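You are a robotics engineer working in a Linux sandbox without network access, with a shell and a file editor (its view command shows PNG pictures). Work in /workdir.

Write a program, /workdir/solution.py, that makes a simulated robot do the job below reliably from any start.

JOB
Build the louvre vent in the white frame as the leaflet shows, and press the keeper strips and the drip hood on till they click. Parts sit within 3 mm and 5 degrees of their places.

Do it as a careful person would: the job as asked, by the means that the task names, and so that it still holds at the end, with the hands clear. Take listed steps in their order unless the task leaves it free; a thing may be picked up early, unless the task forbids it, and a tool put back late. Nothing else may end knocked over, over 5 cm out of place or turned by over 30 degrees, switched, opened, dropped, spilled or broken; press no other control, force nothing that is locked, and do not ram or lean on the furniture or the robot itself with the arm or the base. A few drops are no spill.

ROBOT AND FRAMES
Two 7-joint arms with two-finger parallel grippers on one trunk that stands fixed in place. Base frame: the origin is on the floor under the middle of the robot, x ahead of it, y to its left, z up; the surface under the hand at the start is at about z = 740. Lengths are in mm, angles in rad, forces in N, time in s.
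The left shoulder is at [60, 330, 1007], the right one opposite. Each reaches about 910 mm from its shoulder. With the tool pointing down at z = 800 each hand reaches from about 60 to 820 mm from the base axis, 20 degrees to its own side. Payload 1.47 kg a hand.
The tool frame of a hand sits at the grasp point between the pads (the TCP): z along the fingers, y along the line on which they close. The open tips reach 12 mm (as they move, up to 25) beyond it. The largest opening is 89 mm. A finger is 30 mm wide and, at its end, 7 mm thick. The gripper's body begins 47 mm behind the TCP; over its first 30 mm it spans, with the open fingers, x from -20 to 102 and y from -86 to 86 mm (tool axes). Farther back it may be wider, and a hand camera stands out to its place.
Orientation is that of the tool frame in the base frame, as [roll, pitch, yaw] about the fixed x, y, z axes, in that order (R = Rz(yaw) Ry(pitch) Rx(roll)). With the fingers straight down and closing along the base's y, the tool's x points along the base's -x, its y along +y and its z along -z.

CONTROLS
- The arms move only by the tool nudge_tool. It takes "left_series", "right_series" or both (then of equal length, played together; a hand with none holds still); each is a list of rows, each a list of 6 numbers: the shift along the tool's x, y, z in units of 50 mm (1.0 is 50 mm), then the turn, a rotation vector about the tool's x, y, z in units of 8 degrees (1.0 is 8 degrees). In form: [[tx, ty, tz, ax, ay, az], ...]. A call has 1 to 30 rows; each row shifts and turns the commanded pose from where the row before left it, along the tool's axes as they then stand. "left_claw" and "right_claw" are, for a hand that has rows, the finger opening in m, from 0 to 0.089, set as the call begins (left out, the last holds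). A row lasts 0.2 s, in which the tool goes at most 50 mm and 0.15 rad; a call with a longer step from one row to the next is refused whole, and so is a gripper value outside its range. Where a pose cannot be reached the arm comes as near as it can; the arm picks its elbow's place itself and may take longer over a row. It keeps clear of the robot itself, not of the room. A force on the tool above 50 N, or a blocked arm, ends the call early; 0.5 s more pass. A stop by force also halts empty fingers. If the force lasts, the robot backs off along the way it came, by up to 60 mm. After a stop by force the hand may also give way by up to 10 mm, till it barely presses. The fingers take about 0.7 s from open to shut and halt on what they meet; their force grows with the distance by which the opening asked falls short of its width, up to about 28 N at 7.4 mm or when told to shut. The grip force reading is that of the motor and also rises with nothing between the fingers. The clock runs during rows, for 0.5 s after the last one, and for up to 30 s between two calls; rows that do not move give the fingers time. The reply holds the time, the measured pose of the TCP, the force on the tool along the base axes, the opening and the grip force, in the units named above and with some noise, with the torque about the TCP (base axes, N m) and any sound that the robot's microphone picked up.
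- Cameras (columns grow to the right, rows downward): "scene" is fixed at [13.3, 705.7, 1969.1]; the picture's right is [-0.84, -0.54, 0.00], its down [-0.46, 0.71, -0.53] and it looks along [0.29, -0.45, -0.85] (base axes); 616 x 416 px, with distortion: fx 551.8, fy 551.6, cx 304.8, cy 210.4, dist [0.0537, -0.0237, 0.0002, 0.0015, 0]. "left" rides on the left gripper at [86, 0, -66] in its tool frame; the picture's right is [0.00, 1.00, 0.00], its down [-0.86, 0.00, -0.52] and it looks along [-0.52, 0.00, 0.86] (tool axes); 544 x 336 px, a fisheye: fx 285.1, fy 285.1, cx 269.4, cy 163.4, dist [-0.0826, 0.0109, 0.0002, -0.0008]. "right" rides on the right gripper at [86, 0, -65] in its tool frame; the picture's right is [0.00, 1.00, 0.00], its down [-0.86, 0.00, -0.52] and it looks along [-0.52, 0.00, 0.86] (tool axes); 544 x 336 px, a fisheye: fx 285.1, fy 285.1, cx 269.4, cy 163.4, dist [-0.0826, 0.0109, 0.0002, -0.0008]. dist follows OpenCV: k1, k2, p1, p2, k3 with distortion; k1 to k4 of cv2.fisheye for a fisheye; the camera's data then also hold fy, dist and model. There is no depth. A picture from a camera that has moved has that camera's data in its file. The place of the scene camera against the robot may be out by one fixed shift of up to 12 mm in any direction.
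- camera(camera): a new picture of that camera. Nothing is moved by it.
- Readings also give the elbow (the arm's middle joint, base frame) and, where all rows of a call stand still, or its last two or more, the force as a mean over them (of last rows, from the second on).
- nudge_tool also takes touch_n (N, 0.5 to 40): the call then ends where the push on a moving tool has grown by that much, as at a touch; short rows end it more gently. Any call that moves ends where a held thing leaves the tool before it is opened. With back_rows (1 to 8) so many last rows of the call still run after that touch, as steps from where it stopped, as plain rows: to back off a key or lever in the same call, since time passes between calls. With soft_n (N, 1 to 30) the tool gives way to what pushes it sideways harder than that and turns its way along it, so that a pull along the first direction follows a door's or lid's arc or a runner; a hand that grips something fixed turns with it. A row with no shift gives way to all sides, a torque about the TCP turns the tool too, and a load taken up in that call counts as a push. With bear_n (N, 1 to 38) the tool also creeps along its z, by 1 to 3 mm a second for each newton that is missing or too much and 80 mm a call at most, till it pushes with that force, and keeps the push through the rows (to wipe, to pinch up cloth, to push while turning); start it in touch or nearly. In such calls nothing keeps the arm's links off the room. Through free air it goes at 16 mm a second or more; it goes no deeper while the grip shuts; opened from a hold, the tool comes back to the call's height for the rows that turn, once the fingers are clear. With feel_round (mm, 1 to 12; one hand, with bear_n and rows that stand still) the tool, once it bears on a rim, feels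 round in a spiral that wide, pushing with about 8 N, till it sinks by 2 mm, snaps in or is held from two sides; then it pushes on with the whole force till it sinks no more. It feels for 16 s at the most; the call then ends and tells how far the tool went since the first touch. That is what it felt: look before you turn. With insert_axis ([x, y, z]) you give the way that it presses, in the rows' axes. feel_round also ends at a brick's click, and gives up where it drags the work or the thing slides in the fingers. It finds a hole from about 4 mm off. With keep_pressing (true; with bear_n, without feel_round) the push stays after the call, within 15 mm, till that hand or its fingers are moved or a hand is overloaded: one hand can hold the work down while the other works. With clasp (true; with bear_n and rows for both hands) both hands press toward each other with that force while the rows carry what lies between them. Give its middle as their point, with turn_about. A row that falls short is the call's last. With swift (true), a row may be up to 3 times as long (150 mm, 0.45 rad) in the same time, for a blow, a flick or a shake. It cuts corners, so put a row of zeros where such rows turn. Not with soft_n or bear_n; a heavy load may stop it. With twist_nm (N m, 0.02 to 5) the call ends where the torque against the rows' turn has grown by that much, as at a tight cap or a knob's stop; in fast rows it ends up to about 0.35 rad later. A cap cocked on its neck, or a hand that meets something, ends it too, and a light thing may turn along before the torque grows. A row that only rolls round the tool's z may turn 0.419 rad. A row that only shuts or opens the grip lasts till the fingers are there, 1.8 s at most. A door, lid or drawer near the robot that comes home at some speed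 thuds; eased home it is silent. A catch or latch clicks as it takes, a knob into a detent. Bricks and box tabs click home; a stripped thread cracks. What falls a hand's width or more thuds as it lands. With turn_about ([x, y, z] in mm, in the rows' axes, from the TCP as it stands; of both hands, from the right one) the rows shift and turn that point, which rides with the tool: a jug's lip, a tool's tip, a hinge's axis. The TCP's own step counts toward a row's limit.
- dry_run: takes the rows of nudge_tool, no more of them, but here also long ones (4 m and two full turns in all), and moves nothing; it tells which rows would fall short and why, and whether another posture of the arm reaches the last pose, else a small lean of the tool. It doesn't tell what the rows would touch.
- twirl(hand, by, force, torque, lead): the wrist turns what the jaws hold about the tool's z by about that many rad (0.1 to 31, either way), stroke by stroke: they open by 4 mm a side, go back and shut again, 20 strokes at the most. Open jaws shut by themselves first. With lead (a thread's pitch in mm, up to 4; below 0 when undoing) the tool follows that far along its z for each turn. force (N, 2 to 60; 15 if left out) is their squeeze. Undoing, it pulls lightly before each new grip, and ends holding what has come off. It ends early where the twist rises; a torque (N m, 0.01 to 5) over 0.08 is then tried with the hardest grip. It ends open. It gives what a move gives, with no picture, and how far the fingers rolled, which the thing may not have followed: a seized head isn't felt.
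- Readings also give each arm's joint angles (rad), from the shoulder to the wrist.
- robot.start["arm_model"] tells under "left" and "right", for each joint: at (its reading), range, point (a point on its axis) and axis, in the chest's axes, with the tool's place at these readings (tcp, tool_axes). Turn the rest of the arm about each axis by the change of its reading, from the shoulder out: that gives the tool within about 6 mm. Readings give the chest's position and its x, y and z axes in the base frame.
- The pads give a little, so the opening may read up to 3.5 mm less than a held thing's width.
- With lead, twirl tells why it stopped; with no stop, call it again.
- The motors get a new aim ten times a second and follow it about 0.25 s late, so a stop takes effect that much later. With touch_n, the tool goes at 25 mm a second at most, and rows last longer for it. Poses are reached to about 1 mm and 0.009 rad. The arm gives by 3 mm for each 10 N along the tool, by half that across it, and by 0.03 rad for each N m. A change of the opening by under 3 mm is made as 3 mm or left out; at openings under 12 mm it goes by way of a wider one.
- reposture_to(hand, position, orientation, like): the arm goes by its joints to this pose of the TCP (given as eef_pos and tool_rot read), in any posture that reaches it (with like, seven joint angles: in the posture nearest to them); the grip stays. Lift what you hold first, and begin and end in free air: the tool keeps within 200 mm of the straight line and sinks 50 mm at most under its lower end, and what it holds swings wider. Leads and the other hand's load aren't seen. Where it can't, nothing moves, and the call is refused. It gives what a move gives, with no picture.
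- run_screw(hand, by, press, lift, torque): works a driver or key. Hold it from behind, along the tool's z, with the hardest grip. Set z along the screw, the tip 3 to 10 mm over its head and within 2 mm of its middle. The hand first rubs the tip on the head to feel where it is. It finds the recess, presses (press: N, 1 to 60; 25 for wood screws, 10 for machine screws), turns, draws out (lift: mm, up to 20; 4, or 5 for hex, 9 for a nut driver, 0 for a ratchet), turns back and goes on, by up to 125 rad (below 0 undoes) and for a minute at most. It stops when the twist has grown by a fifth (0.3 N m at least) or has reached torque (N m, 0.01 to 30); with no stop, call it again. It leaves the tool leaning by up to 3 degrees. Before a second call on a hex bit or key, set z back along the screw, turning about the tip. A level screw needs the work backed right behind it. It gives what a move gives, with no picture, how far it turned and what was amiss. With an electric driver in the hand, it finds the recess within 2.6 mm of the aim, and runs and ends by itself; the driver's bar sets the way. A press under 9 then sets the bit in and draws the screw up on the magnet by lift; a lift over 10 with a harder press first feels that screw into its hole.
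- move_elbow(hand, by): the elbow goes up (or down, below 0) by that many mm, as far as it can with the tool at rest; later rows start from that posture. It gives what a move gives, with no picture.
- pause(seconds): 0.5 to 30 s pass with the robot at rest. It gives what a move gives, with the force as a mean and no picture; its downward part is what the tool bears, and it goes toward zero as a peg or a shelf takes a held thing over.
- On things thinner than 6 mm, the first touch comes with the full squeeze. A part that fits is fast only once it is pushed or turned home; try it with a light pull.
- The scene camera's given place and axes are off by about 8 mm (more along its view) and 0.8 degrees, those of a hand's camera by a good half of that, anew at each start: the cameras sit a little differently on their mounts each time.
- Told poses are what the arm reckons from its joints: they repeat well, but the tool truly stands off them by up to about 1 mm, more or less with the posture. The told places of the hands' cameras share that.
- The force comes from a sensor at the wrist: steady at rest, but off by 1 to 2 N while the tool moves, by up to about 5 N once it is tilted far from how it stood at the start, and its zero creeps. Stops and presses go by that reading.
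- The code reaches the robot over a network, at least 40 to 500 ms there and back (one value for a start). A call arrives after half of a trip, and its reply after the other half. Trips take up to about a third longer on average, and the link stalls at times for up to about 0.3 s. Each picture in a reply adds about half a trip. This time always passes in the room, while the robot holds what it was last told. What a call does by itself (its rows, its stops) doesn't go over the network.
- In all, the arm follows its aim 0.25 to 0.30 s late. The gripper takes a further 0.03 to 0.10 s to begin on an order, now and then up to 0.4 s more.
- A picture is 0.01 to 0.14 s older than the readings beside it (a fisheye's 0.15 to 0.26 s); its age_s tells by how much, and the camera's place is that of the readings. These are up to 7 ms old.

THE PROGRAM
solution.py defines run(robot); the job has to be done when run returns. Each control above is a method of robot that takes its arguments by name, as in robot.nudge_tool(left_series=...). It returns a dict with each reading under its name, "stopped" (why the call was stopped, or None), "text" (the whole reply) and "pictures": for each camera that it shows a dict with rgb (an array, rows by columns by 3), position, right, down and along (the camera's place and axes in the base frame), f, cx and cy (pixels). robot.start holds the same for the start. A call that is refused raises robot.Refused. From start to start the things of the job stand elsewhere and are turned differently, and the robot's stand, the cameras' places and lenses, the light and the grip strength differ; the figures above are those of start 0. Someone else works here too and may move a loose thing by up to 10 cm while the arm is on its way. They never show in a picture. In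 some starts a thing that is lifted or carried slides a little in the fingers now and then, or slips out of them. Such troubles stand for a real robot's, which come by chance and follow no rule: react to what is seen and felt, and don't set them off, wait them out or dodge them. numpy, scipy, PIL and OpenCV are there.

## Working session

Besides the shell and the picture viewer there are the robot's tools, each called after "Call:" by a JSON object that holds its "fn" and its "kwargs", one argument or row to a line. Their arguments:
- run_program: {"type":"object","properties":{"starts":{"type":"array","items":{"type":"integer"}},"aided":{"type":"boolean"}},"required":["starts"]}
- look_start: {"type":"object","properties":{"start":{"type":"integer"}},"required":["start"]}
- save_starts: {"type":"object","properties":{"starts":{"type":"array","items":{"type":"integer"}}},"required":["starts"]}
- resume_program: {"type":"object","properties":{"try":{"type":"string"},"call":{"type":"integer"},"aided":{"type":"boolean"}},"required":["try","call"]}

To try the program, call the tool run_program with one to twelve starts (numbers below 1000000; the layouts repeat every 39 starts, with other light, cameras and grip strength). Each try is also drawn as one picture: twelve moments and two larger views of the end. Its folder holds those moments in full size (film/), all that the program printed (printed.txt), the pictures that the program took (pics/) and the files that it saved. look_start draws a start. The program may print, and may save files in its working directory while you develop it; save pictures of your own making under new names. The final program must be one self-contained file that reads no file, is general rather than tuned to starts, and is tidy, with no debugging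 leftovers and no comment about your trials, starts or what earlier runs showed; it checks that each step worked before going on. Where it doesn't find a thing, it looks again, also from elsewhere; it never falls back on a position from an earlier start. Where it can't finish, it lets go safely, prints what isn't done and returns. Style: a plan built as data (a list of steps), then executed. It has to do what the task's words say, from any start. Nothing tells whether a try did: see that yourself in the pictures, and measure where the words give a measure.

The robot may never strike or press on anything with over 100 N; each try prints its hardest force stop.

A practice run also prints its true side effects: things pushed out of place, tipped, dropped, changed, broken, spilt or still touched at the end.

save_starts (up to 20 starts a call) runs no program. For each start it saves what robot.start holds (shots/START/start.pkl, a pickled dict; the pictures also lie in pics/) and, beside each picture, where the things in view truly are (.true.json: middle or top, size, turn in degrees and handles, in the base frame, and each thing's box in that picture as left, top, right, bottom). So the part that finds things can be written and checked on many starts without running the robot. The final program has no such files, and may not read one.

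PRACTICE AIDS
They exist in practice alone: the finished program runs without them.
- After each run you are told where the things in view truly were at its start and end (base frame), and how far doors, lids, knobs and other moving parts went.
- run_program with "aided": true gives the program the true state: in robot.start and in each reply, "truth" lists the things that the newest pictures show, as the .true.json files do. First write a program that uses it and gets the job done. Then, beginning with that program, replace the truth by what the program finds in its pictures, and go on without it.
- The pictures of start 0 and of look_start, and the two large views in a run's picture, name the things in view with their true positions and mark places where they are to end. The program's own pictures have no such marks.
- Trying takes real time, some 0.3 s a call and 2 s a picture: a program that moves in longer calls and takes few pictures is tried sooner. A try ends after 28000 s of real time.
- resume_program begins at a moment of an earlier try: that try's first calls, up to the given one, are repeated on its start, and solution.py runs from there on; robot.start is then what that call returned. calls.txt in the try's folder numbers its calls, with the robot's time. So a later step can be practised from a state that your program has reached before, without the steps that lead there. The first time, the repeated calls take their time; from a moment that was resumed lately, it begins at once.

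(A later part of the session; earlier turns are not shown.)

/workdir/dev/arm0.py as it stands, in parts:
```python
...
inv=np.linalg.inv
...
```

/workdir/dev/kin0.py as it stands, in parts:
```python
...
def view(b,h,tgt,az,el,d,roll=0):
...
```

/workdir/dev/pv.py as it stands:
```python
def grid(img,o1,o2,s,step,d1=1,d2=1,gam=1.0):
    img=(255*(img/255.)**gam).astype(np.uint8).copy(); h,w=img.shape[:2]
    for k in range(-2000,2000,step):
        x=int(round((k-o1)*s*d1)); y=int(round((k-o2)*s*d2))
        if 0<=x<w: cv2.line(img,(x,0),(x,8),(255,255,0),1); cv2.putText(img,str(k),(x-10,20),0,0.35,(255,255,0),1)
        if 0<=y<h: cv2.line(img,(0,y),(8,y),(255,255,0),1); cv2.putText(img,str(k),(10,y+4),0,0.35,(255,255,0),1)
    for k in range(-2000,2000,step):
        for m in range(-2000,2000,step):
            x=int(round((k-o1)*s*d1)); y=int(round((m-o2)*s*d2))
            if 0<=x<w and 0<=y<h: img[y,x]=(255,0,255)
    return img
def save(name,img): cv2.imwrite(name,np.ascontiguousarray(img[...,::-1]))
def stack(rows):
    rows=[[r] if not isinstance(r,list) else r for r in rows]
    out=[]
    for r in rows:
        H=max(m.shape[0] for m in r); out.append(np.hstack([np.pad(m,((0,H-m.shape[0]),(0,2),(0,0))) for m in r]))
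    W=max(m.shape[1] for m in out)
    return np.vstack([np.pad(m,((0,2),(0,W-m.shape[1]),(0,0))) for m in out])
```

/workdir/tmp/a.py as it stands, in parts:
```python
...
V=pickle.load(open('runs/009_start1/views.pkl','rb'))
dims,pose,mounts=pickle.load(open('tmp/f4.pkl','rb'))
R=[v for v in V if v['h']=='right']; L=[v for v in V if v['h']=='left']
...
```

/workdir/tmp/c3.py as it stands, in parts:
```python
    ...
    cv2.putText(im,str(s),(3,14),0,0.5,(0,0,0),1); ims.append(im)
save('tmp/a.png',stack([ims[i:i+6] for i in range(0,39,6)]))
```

```bash
mkdir -p /workdir/src; cd /workdir; cat > src/a_geometry.py <<'E'
"""Builds the louvre vent: screen, two combs, seven slats, two keeper strips, drip hood.

Lengths are in mm, forces in N and angles in degrees, except for the joints (rad).
A pose is a 4 x 4 matrix. A thing's own axes have x along its length and z up from its foot.
"""
import itertools
import math
from dataclasses import dataclass

import cv2
import numpy as np
from numpy.linalg import inv, norm
from scipy.spatial.transform import Rotation

TABLE_HEIGHT = 740.0


# ---------------------------------------------------------------- poses

def shift(x=0.0, y=0.0, z=0.0):
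    pose = np.eye(4)
    pose[:3, 3] = x, y, z
    return pose


def turn(axis, degrees):
    i, j = {'x': (1, 2), 'y': (2, 0), 'z': (0, 1)}[axis]
    pose = np.eye(4)
    pose[i, i] = pose[j, j] = math.cos(math.radians(degrees))
    pose[j, i] = math.sin(math.radians(degrees))
    pose[i, j] = -pose[j, i]
    return pose


def motion(six):
    """The pose made of a shift and a rotation vector."""
    pose = shift(*six[:3])
    pose[:3, :3] = Rotation.from_rotvec(np.radians(six[3:])).as_matrix()
    return pose


def difference(start, end):
    """The shift and the rotation vector that lead from start to end, in the axes of start."""
    step = inv(start) @ end
    return np.r_[step[:3, 3], np.degrees(Rotation.from_matrix(step[:3, :3]).as_rotvec())]


def moved(pose, points):
    return points @ pose[:3, :3].T + pose[:3, 3]


def heading(pose):
    return math.degrees(math.atan2(pose[1, 0], pose[0, 0]))


def unit(vectors):
    return vectors / (norm(vectors, axis=-1, keepdims=True) + 1e-12)


DOWN = turn('y', 180)


# ---------------------------------------------------------------- shapes

def prism(outline, axis, low, high):
    """Corners of a convex outline, given in the two other axes, drawn out along an axis."""
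    return np.array([np.insert(np.array(outline, float), axis, end, axis=1) for end in (low, high)])


def box(x0, x1, y0, y1, z0, z1):
    return prism([(x0, y0), (x1, y0), (x1, y1), (x0, y1)], 2, z0, z1)


def cut(outline, normal, point):
    """What is left of a convex outline behind the line through the point."""
    kept = []
    for a, b in zip(outline, np.roll(outline, -1, 0)):
        over_a, over_b = (a - point) @ normal, (b - point) @ normal
        if over_a <= 0:
            kept.append(a)
        if over_a * over_b < 0:
            kept.append(a + (b - a) * over_a / (over_a - over_b))
    return np.array(kept)


class Shape:
    """A union of convex prisms, with points along its edges."""

    def __init__(self, prisms, spacing=5.0):
        self.prisms = prisms
        faces = max(len(corners[0]) for corners in prisms) + 2
        planes, points, tangents = [], [], []
        for near, far in prisms:
            axis = unit(far[0] - near[0])
            normals = unit(np.vstack([np.cross(np.roll(near, -1, 0) - near, axis), axis, axis]))
            anchors = np.vstack([near, near[0], far[0]])
            normals *= np.sign(((anchors - (near + far).mean(0) / 2) * normals).sum(1))[:, None]
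            planes.append(np.resize(np.c_[normals, (normals * anchors).sum(1)], (faces, 4)))
            starts = np.vstack([near, far, near])
            ends = np.vstack([np.roll(near, -1, 0), np.roll(far, -1, 0), far])
            for start, end in zip(starts, ends):
                length = norm(end - start)
                count = max(1, int(length / spacing)) if length > 2.5 else 0
                for k in range(count):
                    points.append(start + (end - start) * (k + 0.5) / count)
                    tangents.append((end - start) / length)
        self.normals, self.offsets = np.array(planes)[..., :3], np.array(planes)[..., 3]
        points, tangents = np.array(points), np.array(tangents)
        across = unit(np.cross(tangents, [0.3, 0.5, 0.81]))
        angles = np.linspace(0.01, 6.12, 36)[:, None, None]
        circle = points + 0.1 * (across * np.cos(angles) + np.cross(tangents, across) * np.sin(angles))
        filled = (self.distance(circle) <= 0).mean(0)
        real = (filled < 0.97) & (abs(filled - 0.5) > 0.04)
        first = np.unique(points[real].round(1), axis=0, return_index=True)[1]
        self.points, self.tangents = points[real][first], tangents[real][first]
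        self.spacing = spacing
        self.low, self.high = points.min(0), points.max(0)

    def _heights(self, points):
        flat = points @ self.normals.reshape(-1, 3).T
        return flat.reshape(points.shape[:-1] + self.offsets.shape) - self.offsets

    def distance(self, points):
        """A lower bound of each point's distance from the shape; below zero inside it."""
        return self._heights(points).max(-1).min(-1)

    def hides(self, points, eye):
        """Which of the points the shape hides from the eye."""
        start, end = self._heights(points) + 0.03, self._heights(eye) + 0.03
        crossing = start / np.where(start == end, 1e-9, start - end)
        enters = np.where(start > end, crossing, 0).max(-1)
        leaves = np.where(start <= end, crossing * np.where(start == end, -1, 1), 1).min(-1)
        return (np.maximum(enters, 0) < np.minimum(leaves, 1)).any(-1)


SLOT_LEAN, SLOT_PITCH, FIRST_SLOT, SLOT_COUNT = 35.0, 27.0, -91.7, 7
FLOOR, COMB_HEIGHT, COMB_SEAT, END_WALL, SIDE_WALL = 13.0, 46.9, 88.5, 59.0, 39.0


def frame_shape():
    parts = [box(-135, 135, -122.8, 122.8, 0, 9.5), box(-130.8, -110, -59.7, 59.7, FLOOR, 34.7)]
    for s in (1, -1):
        parts += [box(s * 95.2, s * 127, -114.9, 114.9, 9.5, FLOOR),
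                  box(-95.2, 95.2, s * 69.1, s * 114.9, 9.5, FLOOR),
                  box(s * 107.1, s * 110.1, -98, 98, FLOOR, END_WALL),
                  box(-107.1, 107.1, s * 95.1, s * 98, FLOOR, SIDE_WALL)]
    return Shape(parts, 7)


def screen_shape():
    parts = [box(-5, 5, -68, 68, 0, 5), box(-1.5, 1.5, -20, 20, 5, 17), box(-96, 96, -68, 68, 0, 3)]
    for s in (1, -1):
        parts += [box(s * 96, s * 106, -78, 78, 0, 5), box(-96, 96, s * 68, s * 78, 0, 5)]
    return Shape(parts)


def comb_shape():
    lean = math.radians(SLOT_LEAN - 1)
    across, up = np.array([math.cos(lean), math.sin(lean)]), np.array([-math.sin(lean), math.cos(lean)])
    parts = [box(-106.5, 106.5, -6, 6, 0, 10.5)]
    for k in range(SLOT_COUNT + 1):
        tooth = np.array([(-106.5, 10.5), (106.5, 10.5), (106.5, COMB_HEIGHT), (-106.5, COMB_HEIGHT)])
        for slot, side, depth, flare in ((k - 1, -1, 5, 0.5), (k, 1, 6, 0.35)):
            if 0 <= slot < SLOT_COUNT:
                lip = np.array([FIRST_SLOT + slot * SLOT_PITCH, COMB_HEIGHT]) - side * 1.95 * across
                tooth = cut(tooth, side * across, lip)
                tooth = cut(tooth, side * across * math.cos(flare) + up * math.sin(flare), lip - depth * up)
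        parts.append(prism(tooth, 1, -6, 6))
    return Shape(parts)


def hood_shape():
    return Shape([box(-74, 74, -12.5, -2.5, 11, 14.7), box(-74, 74, -12.5, -9.5, 0, 11),
                  box(-74, 74, -5.6, -2.5, 0, 11),
                  prism([(-2.5, 14.7), (12.3, 2.6), (10.9, 1), (-3.9, 13.2)], 0, -74, 74)], 4)


def leaflet_shape():
    """The sheet leans back from its foot, which lies along x, on a stand."""
    return Shape([prism([(0, 0), (193, 0), (135, 265)], 0, -210, 210)], 12)


def tip_reach(gap):
    """How far the finger tips stand out beyond the TCP at this opening."""
    return math.sqrt(55 ** 2 - (gap / 2 - 9.035) ** 2) - 30.04


def hand_prisms(gap):
    tip, half = tip_reach(gap), gap / 2
    parts = [box(-22, 35, -55, 55, -150, -47), box(-52, -22, -35, 35, -125, -80),
             box(35, 102, -25, 25, -110, -50)]
    for s in (1, -1):
        parts += [box(-15, 15, s * half, s * (half + 6.5), tip - 11, tip),
                  box(-15, 15, s * half, s * (half + 12), tip - 48, tip - 11),
                  prism([(s * half, tip - 42), (s * (half + 16), tip - 36), (s * (52 + 0.4 * gap), tip - 58),
                         (s * (52 + 0.4 * gap), -52), (s * 8, -52)], 0, -20, 20)]
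    return parts
E
cat > tmp/h1.py <<'E'
exec(open('/workdir/src/a_geometry.py').read())
import pickle,glob
exec(open('/workdir/dev/pv.py').read())
F=pickle.load(open('tmp/f4.pkl','rb'))[2]
def pix(c,X):
    r=np.hypot(X[...,0],X[...,1])+1e-12; t=np.arctan2(r,X[...,2]); k=c['dist']; t2=t*t
    s=t*(1+t2*(k[0]+t2*(k[1]+t2*(k[2]+t2*k[3]))))/r
    return np.stack([c['cx']+c['f']*s*X[...,0],c['cy']+c['fy']*s*X[...,1]],-1)
M=np.eye(4); M[:3,:3]=np.array([[0,1,0],[-0.8566,0,-0.5159],[-0.5159,0,0.8566]]).T; M[:3,3]=86.5,0,-66.4
seen={};ims=[]
for r in ('011','013','014'):
    for v in pickle.load(open(glob.glob(f'runs/{r}_start1/views.pkl')[0],'rb')):
        key=round(v['gap']/3)
        if key in seen: continue
        seen[key]=1
        m=F[v['h']]; C=M@motion(np.r_[m[:3],np.degrees(m[3:6]/200)])
        S=Shape(hand_prisms(v['gap']),2); X=moved(inv(C),S.points); ok=~S.hides(S.points,C[:3,3]+[0,0,0])|True
        im=cv2.resize((255*(v['pic']['rgb']/255)**0.55).astype(np.uint8),None,fx=1.5,fy=1.5)
        for p in pix(v['pic'],X[(X[:,2]>15)]): cv2.circle(im,(int(p[0]*1.5),int(p[1]*1.5)),1,(255,0,255),-1)
        cv2.putText(im,str(v['gap']),(5,20),0,0.6,(255,255,0)); ims.append(im)
save('tmp/a.png',stack([ims[i:i+2] for i in range(0,len(ims),2)]))
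E
python3 tmp/h1.py
```

```text
(no output)
```

View /workdir/tmp/a.png

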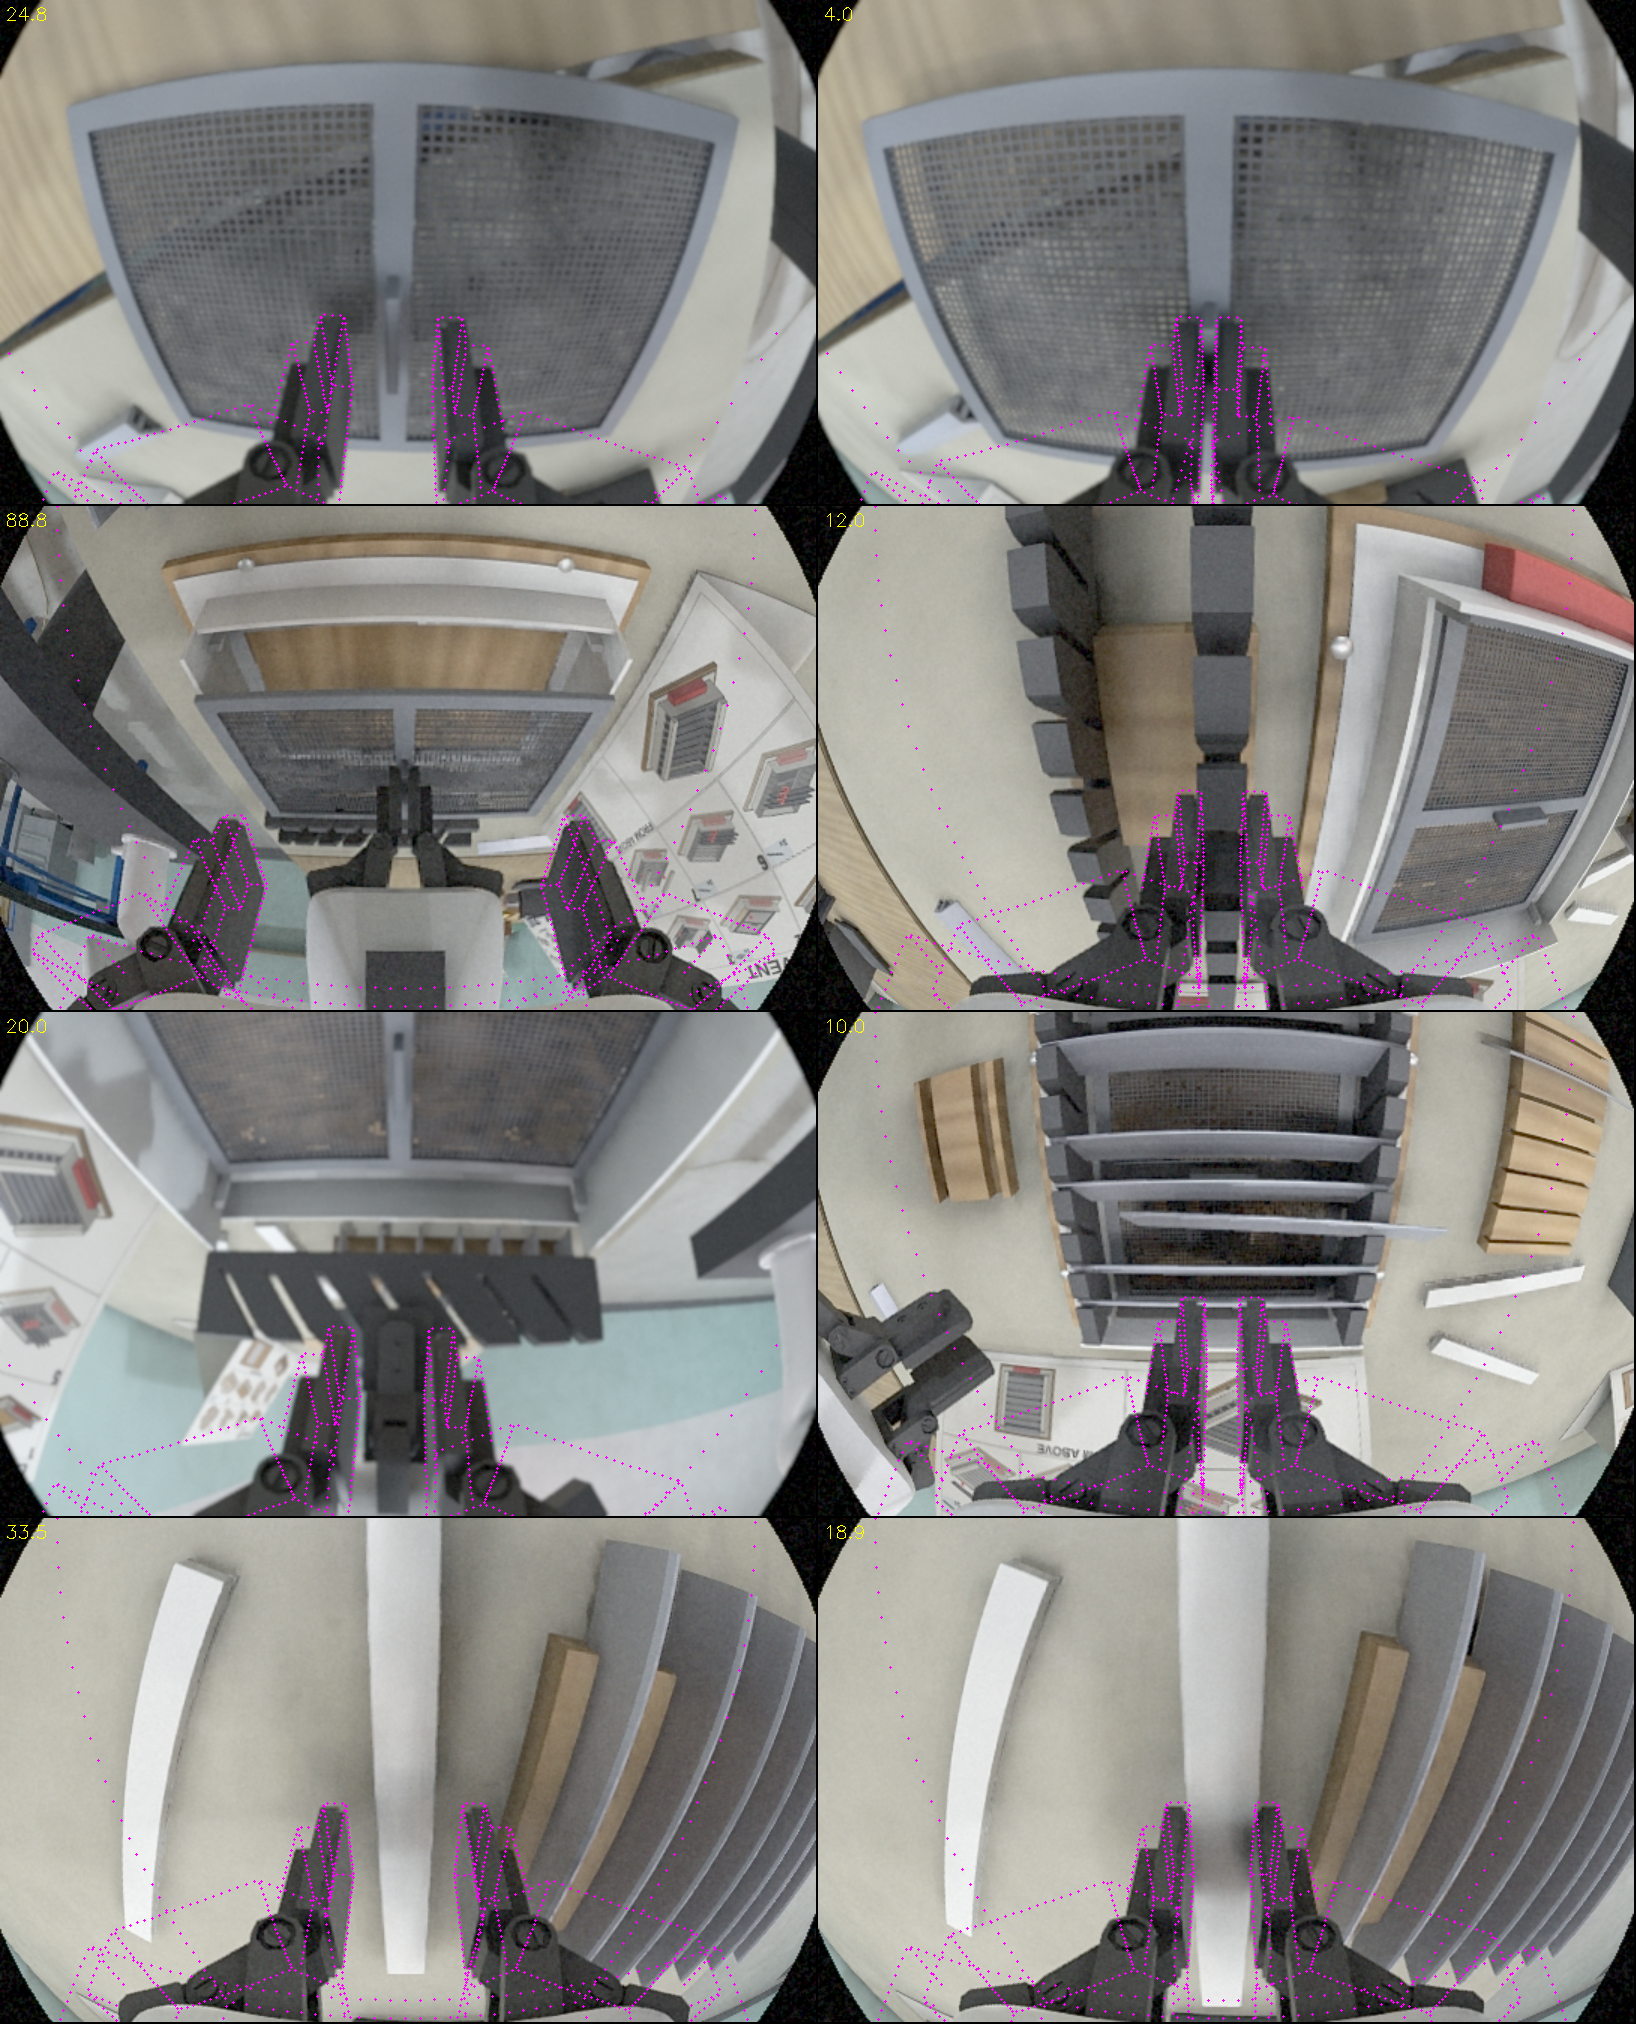

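```bash
cd /workdir; python3 - <<'E'
s=open('src/a_geometry.py').read()
a=s.index("def hand_prisms")
s=s[:a]+'''def hand_prisms(gap):
    """The hand in its tool frame: fingers and links first, then body, plug and camera."""
    tip, half, wide = tip_reach(gap), gap / 2, 50 + 0.4 * gap
    parts = []
    for s in (1, -1):
        link = [(s * half, tip - 43), (s * (half + 21), tip - 43), (s * wide, -42), (s * wide, -52), (s * half, -52)]
        parts += [box(-15, 15, s * half, s * (half + 6.5), tip - 11, tip),
                  box(-15, 15, s * half, s * (half + 12), tip - 43, tip - 11), prism(link, 0, -20, 20)]
    return parts + [box(-22, 35, -55, 55, -150, -47), box(-52, -22, -35, 35, -125, -80),
                    box(35, 102, -25, 25, -110, -50)]
'''
open('src/a_geometry.py','w').write(s)
E
cat > src/b_vision.py <<'E'


# ---------------------------------------------------------------- pictures

class Shot:
    """A picture of a hand's camera. Its pose follows the hand's mount as that is refined."""

    def __init__(self, hand, picture, tool, gap):
        self.hand, self.tool = hand, tool
        self.rgb = picture['rgb'].astype(np.float32)
        self.focal = np.array([picture['f'], picture['fy']])
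        self.centre = np.array([picture['cx'], picture['cy']])
        self.lens = np.r_[picture['dist'][3::-1], 1]
        rows, columns = np.indices(self.rgb.shape[:2])
        covered = (np.hypot(columns - self.centre[0], rows - self.centre[1]) > 266).astype(np.uint8)
        for corners in hand_prisms(gap)[:7]:
            outline = self.pixels(moved(inv(hand.mount), corners.reshape(-1, 3)))
            cv2.fillConvexPoly(covered, cv2.convexHull(outline.astype(np.int32)), 1)
        covered[[0, -1]] = covered[:, [0, -1]] = 1
        margin = 7 if hand.calibrated else 35
        covered[4:-4, 4:-4] = cv2.dilate(covered[4:-4, 4:-4], np.ones((margin, margin), np.uint8))
        self.clear = 1 - cv2.dilate(covered, np.ones((3, 3), np.uint8))

    @property
    def camera(self):
        return self.tool @ self.hand.mount

    def pixels(self, points):
        """Where points that are given in the camera's axes appear."""
        radius = np.hypot(points[..., 0], points[..., 1]) + 1e-9
        angle = np.minimum(np.arctan2(radius, points[..., 2]), 1.5)
        scale = angle * np.polyval(self.lens, angle * angle) / radius
        return self.centre + self.focal * points[..., :2] * scale[..., None]

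    def project(self, points):
        return self.pixels(moved(inv(self.camera), points))

    def shows(self, pixels):
        column = np.clip(pixels[..., 0].round().astype(int), 0, self.clear.shape[1] - 1)
        row = np.clip(pixels[..., 1].round().astype(int), 0, self.clear.shape[0] - 1)
        return self.clear[row, column] > 0


def sample(image, pixels, smooth=cv2.INTER_LINEAR):
    pixels = pixels.astype(np.float32)
    return cv2.remap(image, pixels[..., 0], pixels[..., 1], smooth)


def table_colour(shot, height):
    """The commonest colour over the middle of the table."""
    grid = np.stack(np.meshgrid(np.arange(380, 900, 14.0), np.arange(-300, 700, 14.0), [height]), -1)[:, :, 0]
    pixels = shot.project(grid)
    colours = sample(shot.rgb, pixels)[shot.shows(pixels)] + 4
    if len(colours) < 20:
        return np.median(shot.rgb.reshape(-1, 3), 0)
    colours = colours[::1 + len(colours) // 600]
    tone = np.c_[np.log(colours).mean(1) / 0.1, np.log(colours[:, 0] / colours[:, 2]) / 0.04]
    alike = norm(tone[:, None] - tone, axis=2) < 1
    return np.median(colours[alike[alike.sum(1).argmax()]], 0)


# ---------------------------------------------------------------- fitting a shape to edges

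def visible_edges(shot, shape, view, blockers):
    """Indices, pixels and image normals of the edge points in sight; view is the shape's pose in the camera."""
    pixels = shot.pixels(moved(view, shape.points))
    along = shot.pixels(moved(view, shape.points + shape.tangents)) - pixels
    index = np.flatnonzero(shot.shows(pixels) & (norm(along, axis=1) > 0.15))
    index = index[~shape.hides(shape.points[index], inv(view)[:3, 3])]
    for thing in blockers:
        to_thing = inv(thing.pose) @ shot.camera
        index = index[~thing.kind.hull.hides(moved(to_thing @ view, shape.points[index]), to_thing[:3, 3])]
    return index, pixels[index], unit(along[index, ::-1] * [-1, 1])


def nearest_edges(shot, pixels, normals, width):
    """For each pixel: how far along its normal the likeliest edge lies, and that edge's contrast."""
    steps = np.arange(-int(2.5 * width) - 3, int(2.5 * width) + 3.1, 0.5)
    line = pixels[:, None] + normals[:, None] * steps[:, None]
    sideways = normals[:, None, ::-1] * [-1, 1]
    profile = sum(sample(shot.rgb, line + k * sideways, cv2.INTER_CUBIC) for k in (-1.5, -0.5, 0.5, 1.5)) / 4
    light = np.maximum(profile, 0) ** 2.2
    slope = norm(light[:, 4:] - light[:, :-4] + light[:, 3:-1] - light[:, 1:-3], axis=2)
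    slope /= 11.4 * np.maximum(profile.mean((1, 2)), 20)[:, None] ** 1.2
    before, here, after, steps = slope[:, :-2], slope[:, 1:-1], slope[:, 2:], steps[3:-3]
    merit = (here >= before) * (here > after) * np.sqrt(here) * np.exp(-0.5 * (steps / width) ** 2)
    best = np.arange(len(pixels)), merit.argmax(1)
    bend = np.minimum(before[best] - 2 * here[best] + after[best], -1e-6)
    offsets = steps[best[1]] + 0.5 * np.clip(0.5 * (before[best] - after[best]) / bend, -1, 1)
    return offsets, here[best] * (merit[best] > 0) * (abs(offsets) < 2.5 * width)


def unambiguous(pixels, normals, offsets, reach):
    """Rules out matches that could as well belong to a neighbouring edge of the shape."""
    across = normals @ pixels.T - (normals * pixels).sum(1)[:, None]
    tangents = normals[:, ::-1] * [-1, 1]
    beside = abs(tangents @ pixels.T - (tangents * pixels).sum(1)[:, None]) < reach[:, None]
    rivals = beside & (abs(normals @ normals.T) > 0.9) & (abs(across) > 0.25)
    return ~(rivals & ((abs(across - offsets[:, None]) < abs(offsets)[:, None]) | (abs(across) < 1.5))).any(1)


@dataclass
class Fit:
    values: np.ndarray
    doubt: np.ndarray
    support: float
    count: int


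def fit_edges(shots, shape, view, spread, widths, blockers=()):
    """Finds the values for which view(values, shot), the shape's pose in the camera, fits the pictures' edges.

    spread tells how far from zero each value is expected, widths how far (px) each round searches.
    """
    spread = np.array(spread, float)
    values, probes = np.zeros(len(spread)), np.eye(len(spread)) * 0.01
    for width in widths:
        slopes, misses, weights, found, count = [np.zeros((0, len(spread)))], [[]], [[]], 0, 0
        for shot in shots:
            pose = view(values, shot)
            index, pixels, normals = visible_edges(shot, shape, pose, blockers)
            if len(index) == 0:
                continue
            points = shape.points[index]
            offsets, contrast = nearest_edges(shot, pixels, normals, width)
            found += ((abs(offsets) < 1) * np.minimum(contrast / 6, 1)).sum()
            count += len(index)
            reach = 0.6 * shape.spacing * shot.focal[0] / norm(moved(pose, points), axis=1)
            used = (contrast > 2) & unambiguous(pixels, normals, offsets, reach)
            shifts = np.array([shot.pixels(moved(view(values + probe, shot), points)) - pixels for probe in probes])
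            slopes.append((shifts * normals).sum(2).T[used] / 0.01)
            misses.append(offsets[used])
            weights.append(np.minimum(contrast[used] / 10, 1) ** 2)
        slopes, misses, weights = np.vstack(slopes), np.concatenate(misses), np.concatenate(weights)
        step = np.zeros(len(spread))
        for scale in np.array([3, 2, 1.5, 1, 1, 1]) * max(0.3, width / 3):
            weighted = slopes.T * weights / (1 + ((misses - slopes @ step) / scale) ** 2)
            stiffness = weighted @ slopes + np.diag(0.25 / spread ** 2)
            step = np.linalg.solve(stiffness, weighted @ misses - 0.25 * values / spread ** 2)
        values = values + step
    return Fit(values, 0.5 * np.sqrt(np.diag(inv(stiffness))), found / max(count, 1), count)


def slide(values):
    return shift(*values[:2]) @ turn('z', values[2])


def fit_on_plane(shots, shape, pose, widths=(3, 1.5, 1, 0.7, 0.7), blockers=(), spread=(20, 20, 8)):
    """Refines the place and heading of a shape; gives the pose and the fit."""
    fit = fit_edges(shots, shape, lambda values, shot: inv(shot.camera) @ pose @ slide(values),
                    spread, widths, blockers)
    return pose @ slide(fit.values), fit


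def calibrate(hands, shots, shape, pose):
    """Refines the frame's pose together with the mounts of the cameras; gives the pose and the fit."""
    def mount(values, hand):
        first = 4 + 6 * hands.index(hand)
        return hand.mount @ motion(values[first:first + 6])

    def placed(values):
        return pose @ slide(values) @ shift(z=values[3])

    fit = fit_edges(shots, shape, lambda values, shot: inv(shot.tool @ mount(values, shot.hand)) @ placed(values),
                    [10, 10, 2, 1] + [5, 5, 5, 1, 1, 1] * len(hands), (6, 4, 3, 2, 1.5, 1, 0.7, 0.7))
    for hand in hands:
        hand.mount = mount(fit.values, hand)
    return placed(fit.values), fit
E
cat > tmp/common.py <<'E'
import pickle,glob,time,sys,os
for f in sorted(glob.glob('/workdir/src/[ab]_*.py')): exec(compile(open(f).read(),f,'exec'))
exec(open('/workdir/dev/pv.py').read())
np.set_printoptions(precision=2,suppress=True,linewidth=170)
lay=pickle.load(open('/workdir/tmp/lay.pkl','rb'))
M0=np.eye(4); M0[:3,:3]=np.array([[0,1,0],[-0.8566,0,-0.5159],[-0.5159,0,0.8566]]).T; M0[:3,3]=86.5,0,-66.4
class H:
    def __init__(s): s.mount=M0.copy(); s.calibrated=False
def load(s):
    V=pickle.load(open(f'/workdir/runs/021_start{s}/views.pkl','rb')); hands={'left':H(),'right':H()}; out=[]
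    for v in V:
        T=np.eye(4); T[:3,3]=v['pose'][0]; T[:3,:3]=v['pose'][1]
        sh=Shot(hands[v['h']],v['pic'],T,v['gap']); sh.tag=v['tag']; out.append(sh)
    return list(hands.values()),out
def true_frame(s):
    S=[t['centre'] for t in lay[s%39] if t['name']=='louvre slat']; return shift(np.median([s[0] for s in S])+44,np.median([s[1] for s in S])-270,740)
STARTS=(0,4,7,9,15,18,22,26,29,30,32,38)
E
cat > tmp/t1.py <<'E'
exec(open('/workdir/tmp/common.py').read())
FS=frame_shape(); print(len(FS.points))
out={}
for s in STARTS:
    hands,shots=load(s); t=time.time(); F=true_frame(s)
    P,fit=calibrate(hands,shots,FS,F@shift(3,-3))
    print(s,difference(F,P)[[0,1,2,5]],'sup %.2f'%fit.support,fit.count,fit.values[4:],fit.doubt[[0,1,3,4,5,6,10,11,12]],'%.1fs'%(time.time()-t))
    out[s]=(P,[h.mount for h in hands])
pickle.dump(out,open('tmp/cal.pkl','wb'))
E
python3 tmp/t1.py
```

```text
1314
0 [ 0.79  0.04 -0.61  0.04] sup 0.84 11921 [ 1.41  1.57  2.42 -0.61 -0.15 -0.09  0.55 -0.87 -9.65  0.45 -0.02  0.12] [0.02 0.02 0.06 0.1  0.13 0.06 0.11 0.19 0.08] 1.8s
4 [ 1.04 -0.02  0.13 -0.01] sup 0.86 11848 [-4.19 -0.55  3.59 -0.03  0.22 -0.01  5.92  2.52  4.05 -0.69 -0.5  -0.16] [0.02 0.02 0.06 0.08 0.13 0.05 0.11 0.14 0.06] 1.8s
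7 [0.94 0.01 0.48 0.01] sup 0.93 11806 [ 4.28 -1.19 -2.25 -0.23  0.13 -0.39  1.01  5.02  0.67 -0.53 -0.15  0.25] [0.02 0.01 0.06 0.09 0.13 0.06 0.09 0.13 0.05] 1.7s
9 [ 0.09 -0.22  0.89 -0.05] sup 0.88 11808 [-5.65  4.38  1.02 -0.09 -0.16  0.13  0.19 -0.7  -1.26 -0.35 -0.08  0.21] [0.02 0.02 0.06 0.1  0.14 0.06 0.1  0.14 0.06] 1.5s
15 [ 0.76 -0.62 -0.29 -0.05] sup 0.87 11910 [-1.84  2.92  1.74  0.15  0.1   0.45 -1.03  2.39 -4.31 -0.16 -0.19  0.06] [0.02 0.02 0.06 0.1  0.14 0.06 0.1  0.14 0.06] 1.6s
18 [ 0.8  -0.    0.01 -0.02] sup 0.84 11963 [-3.22 -1.63  7.26  0.2   0.55  0.26 -6.17  3.77 -3.67 -0.22  0.36 -0.34] [0.02 0.02 0.06 0.1  0.14 0.06 0.1  0.14 0.06] 1.8s
22 [ 1.33  0.08 -0.89 -0.07] sup 0.90 11962 [-2.76  1.05 -0.24 -0.41 -0.13  0.54  4.8  -2.83  3.85 -0.89  0.29 -0.01] [0.02 0.02 0.06 0.1  0.13 0.06 0.1  0.14 0.06] 1.6s
26 [ 1.53 -0.61 -0.59 -0.13] sup 0.88 11919 [ 4.58 -0.93 -1.95 -0.31  0.05 -0.23 -3.7   1.19  1.34  0.31  0.26 -0.42] [0.02 0.02 0.06 0.09 0.14 0.06 0.1  0.13 0.06] 1.7s
29 [ 1.26  0.77 -0.18  0.11] sup 0.87 12005 [  1.26  -1.28 -10.74  -0.03   0.07   0.22  -3.27   0.21   5.76   0.37   0.13  -0.09] [0.02 0.02 0.06 0.09 0.14 0.06 0.11 0.14 0.06] 1.8s
30 [ 0.58 -0.61  0.06 -0.02] sup 0.89 11644 [ 1.49 -0.14  0.89 -0.37  0.45  0.35  1.68  2.12 -1.24 -0.47  0.24 -0.23] [0.02 0.02 0.06 0.1  0.14 0.06 0.1  0.14 0.06] 1.7s
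32 [ 0.97 -0.95  0.33 -0.18] sup 0.82 8115 [ 2.03  0.16  3.86 -0.14 -0.46 -0.23 -0.04 -1.9  -1.73  0.04 -0.43  0.37] [0.03 0.02 0.09 0.11 0.15 0.07 0.12 0.23 0.11] 1.1s
38 [ 1.25 -0.77  0.22 -0.02] sup 0.82 9729 [ 1.12  2.37 -8.65  0.22  0.32  0.11 -1.56 -3.3  -0.21 -0.17  0.7  -0.13] [0.02 0.02 0.07 0.09 0.14 0.06 0.13 0.19 0.08] 1.3s
```

```bash
cd /workdir; cat > tmp/t2.py <<'E'
exec(open('/workdir/tmp/common.py').read())
cal=pickle.load(open('tmp/cal.pkl','rb'))
def fused(shots,z,xs,ys):
    g=np.stack(np.meshgrid(xs,ys,[z],indexing='ij'),-1)[:,:,0]; acc=0;W=1e-9
    for sh in shots:
        uv=sh.project(g); d=g-sh.camera[:3,3]; r=norm(d,axis=2); w=sh.shows(uv)*((-d[...,2]/r)*(300/r))**3
        acc=acc+sample(sh.rgb,uv)/table_colour(sh,740)*w[...,None]; W=W+w
    return acc/W[...,None]
ims=[]
for s in map(int,sys.argv[1:]):
    hands,shots=load(s)
    for h,m in zip(hands,cal[s][1]): h.mount=m
    row=[]
    for z in (752,785):
        im=fused(shots,z,np.arange(1080,240,-1.6),np.arange(700,-620,-1.6)); row.append(np.clip(im*160,0,255).astype(np.uint8))
    ims.append(row)
save('tmp/a.png',stack(ims))
E
python3 tmp/t2.py 0 18 29
```

```text
(no output)
```

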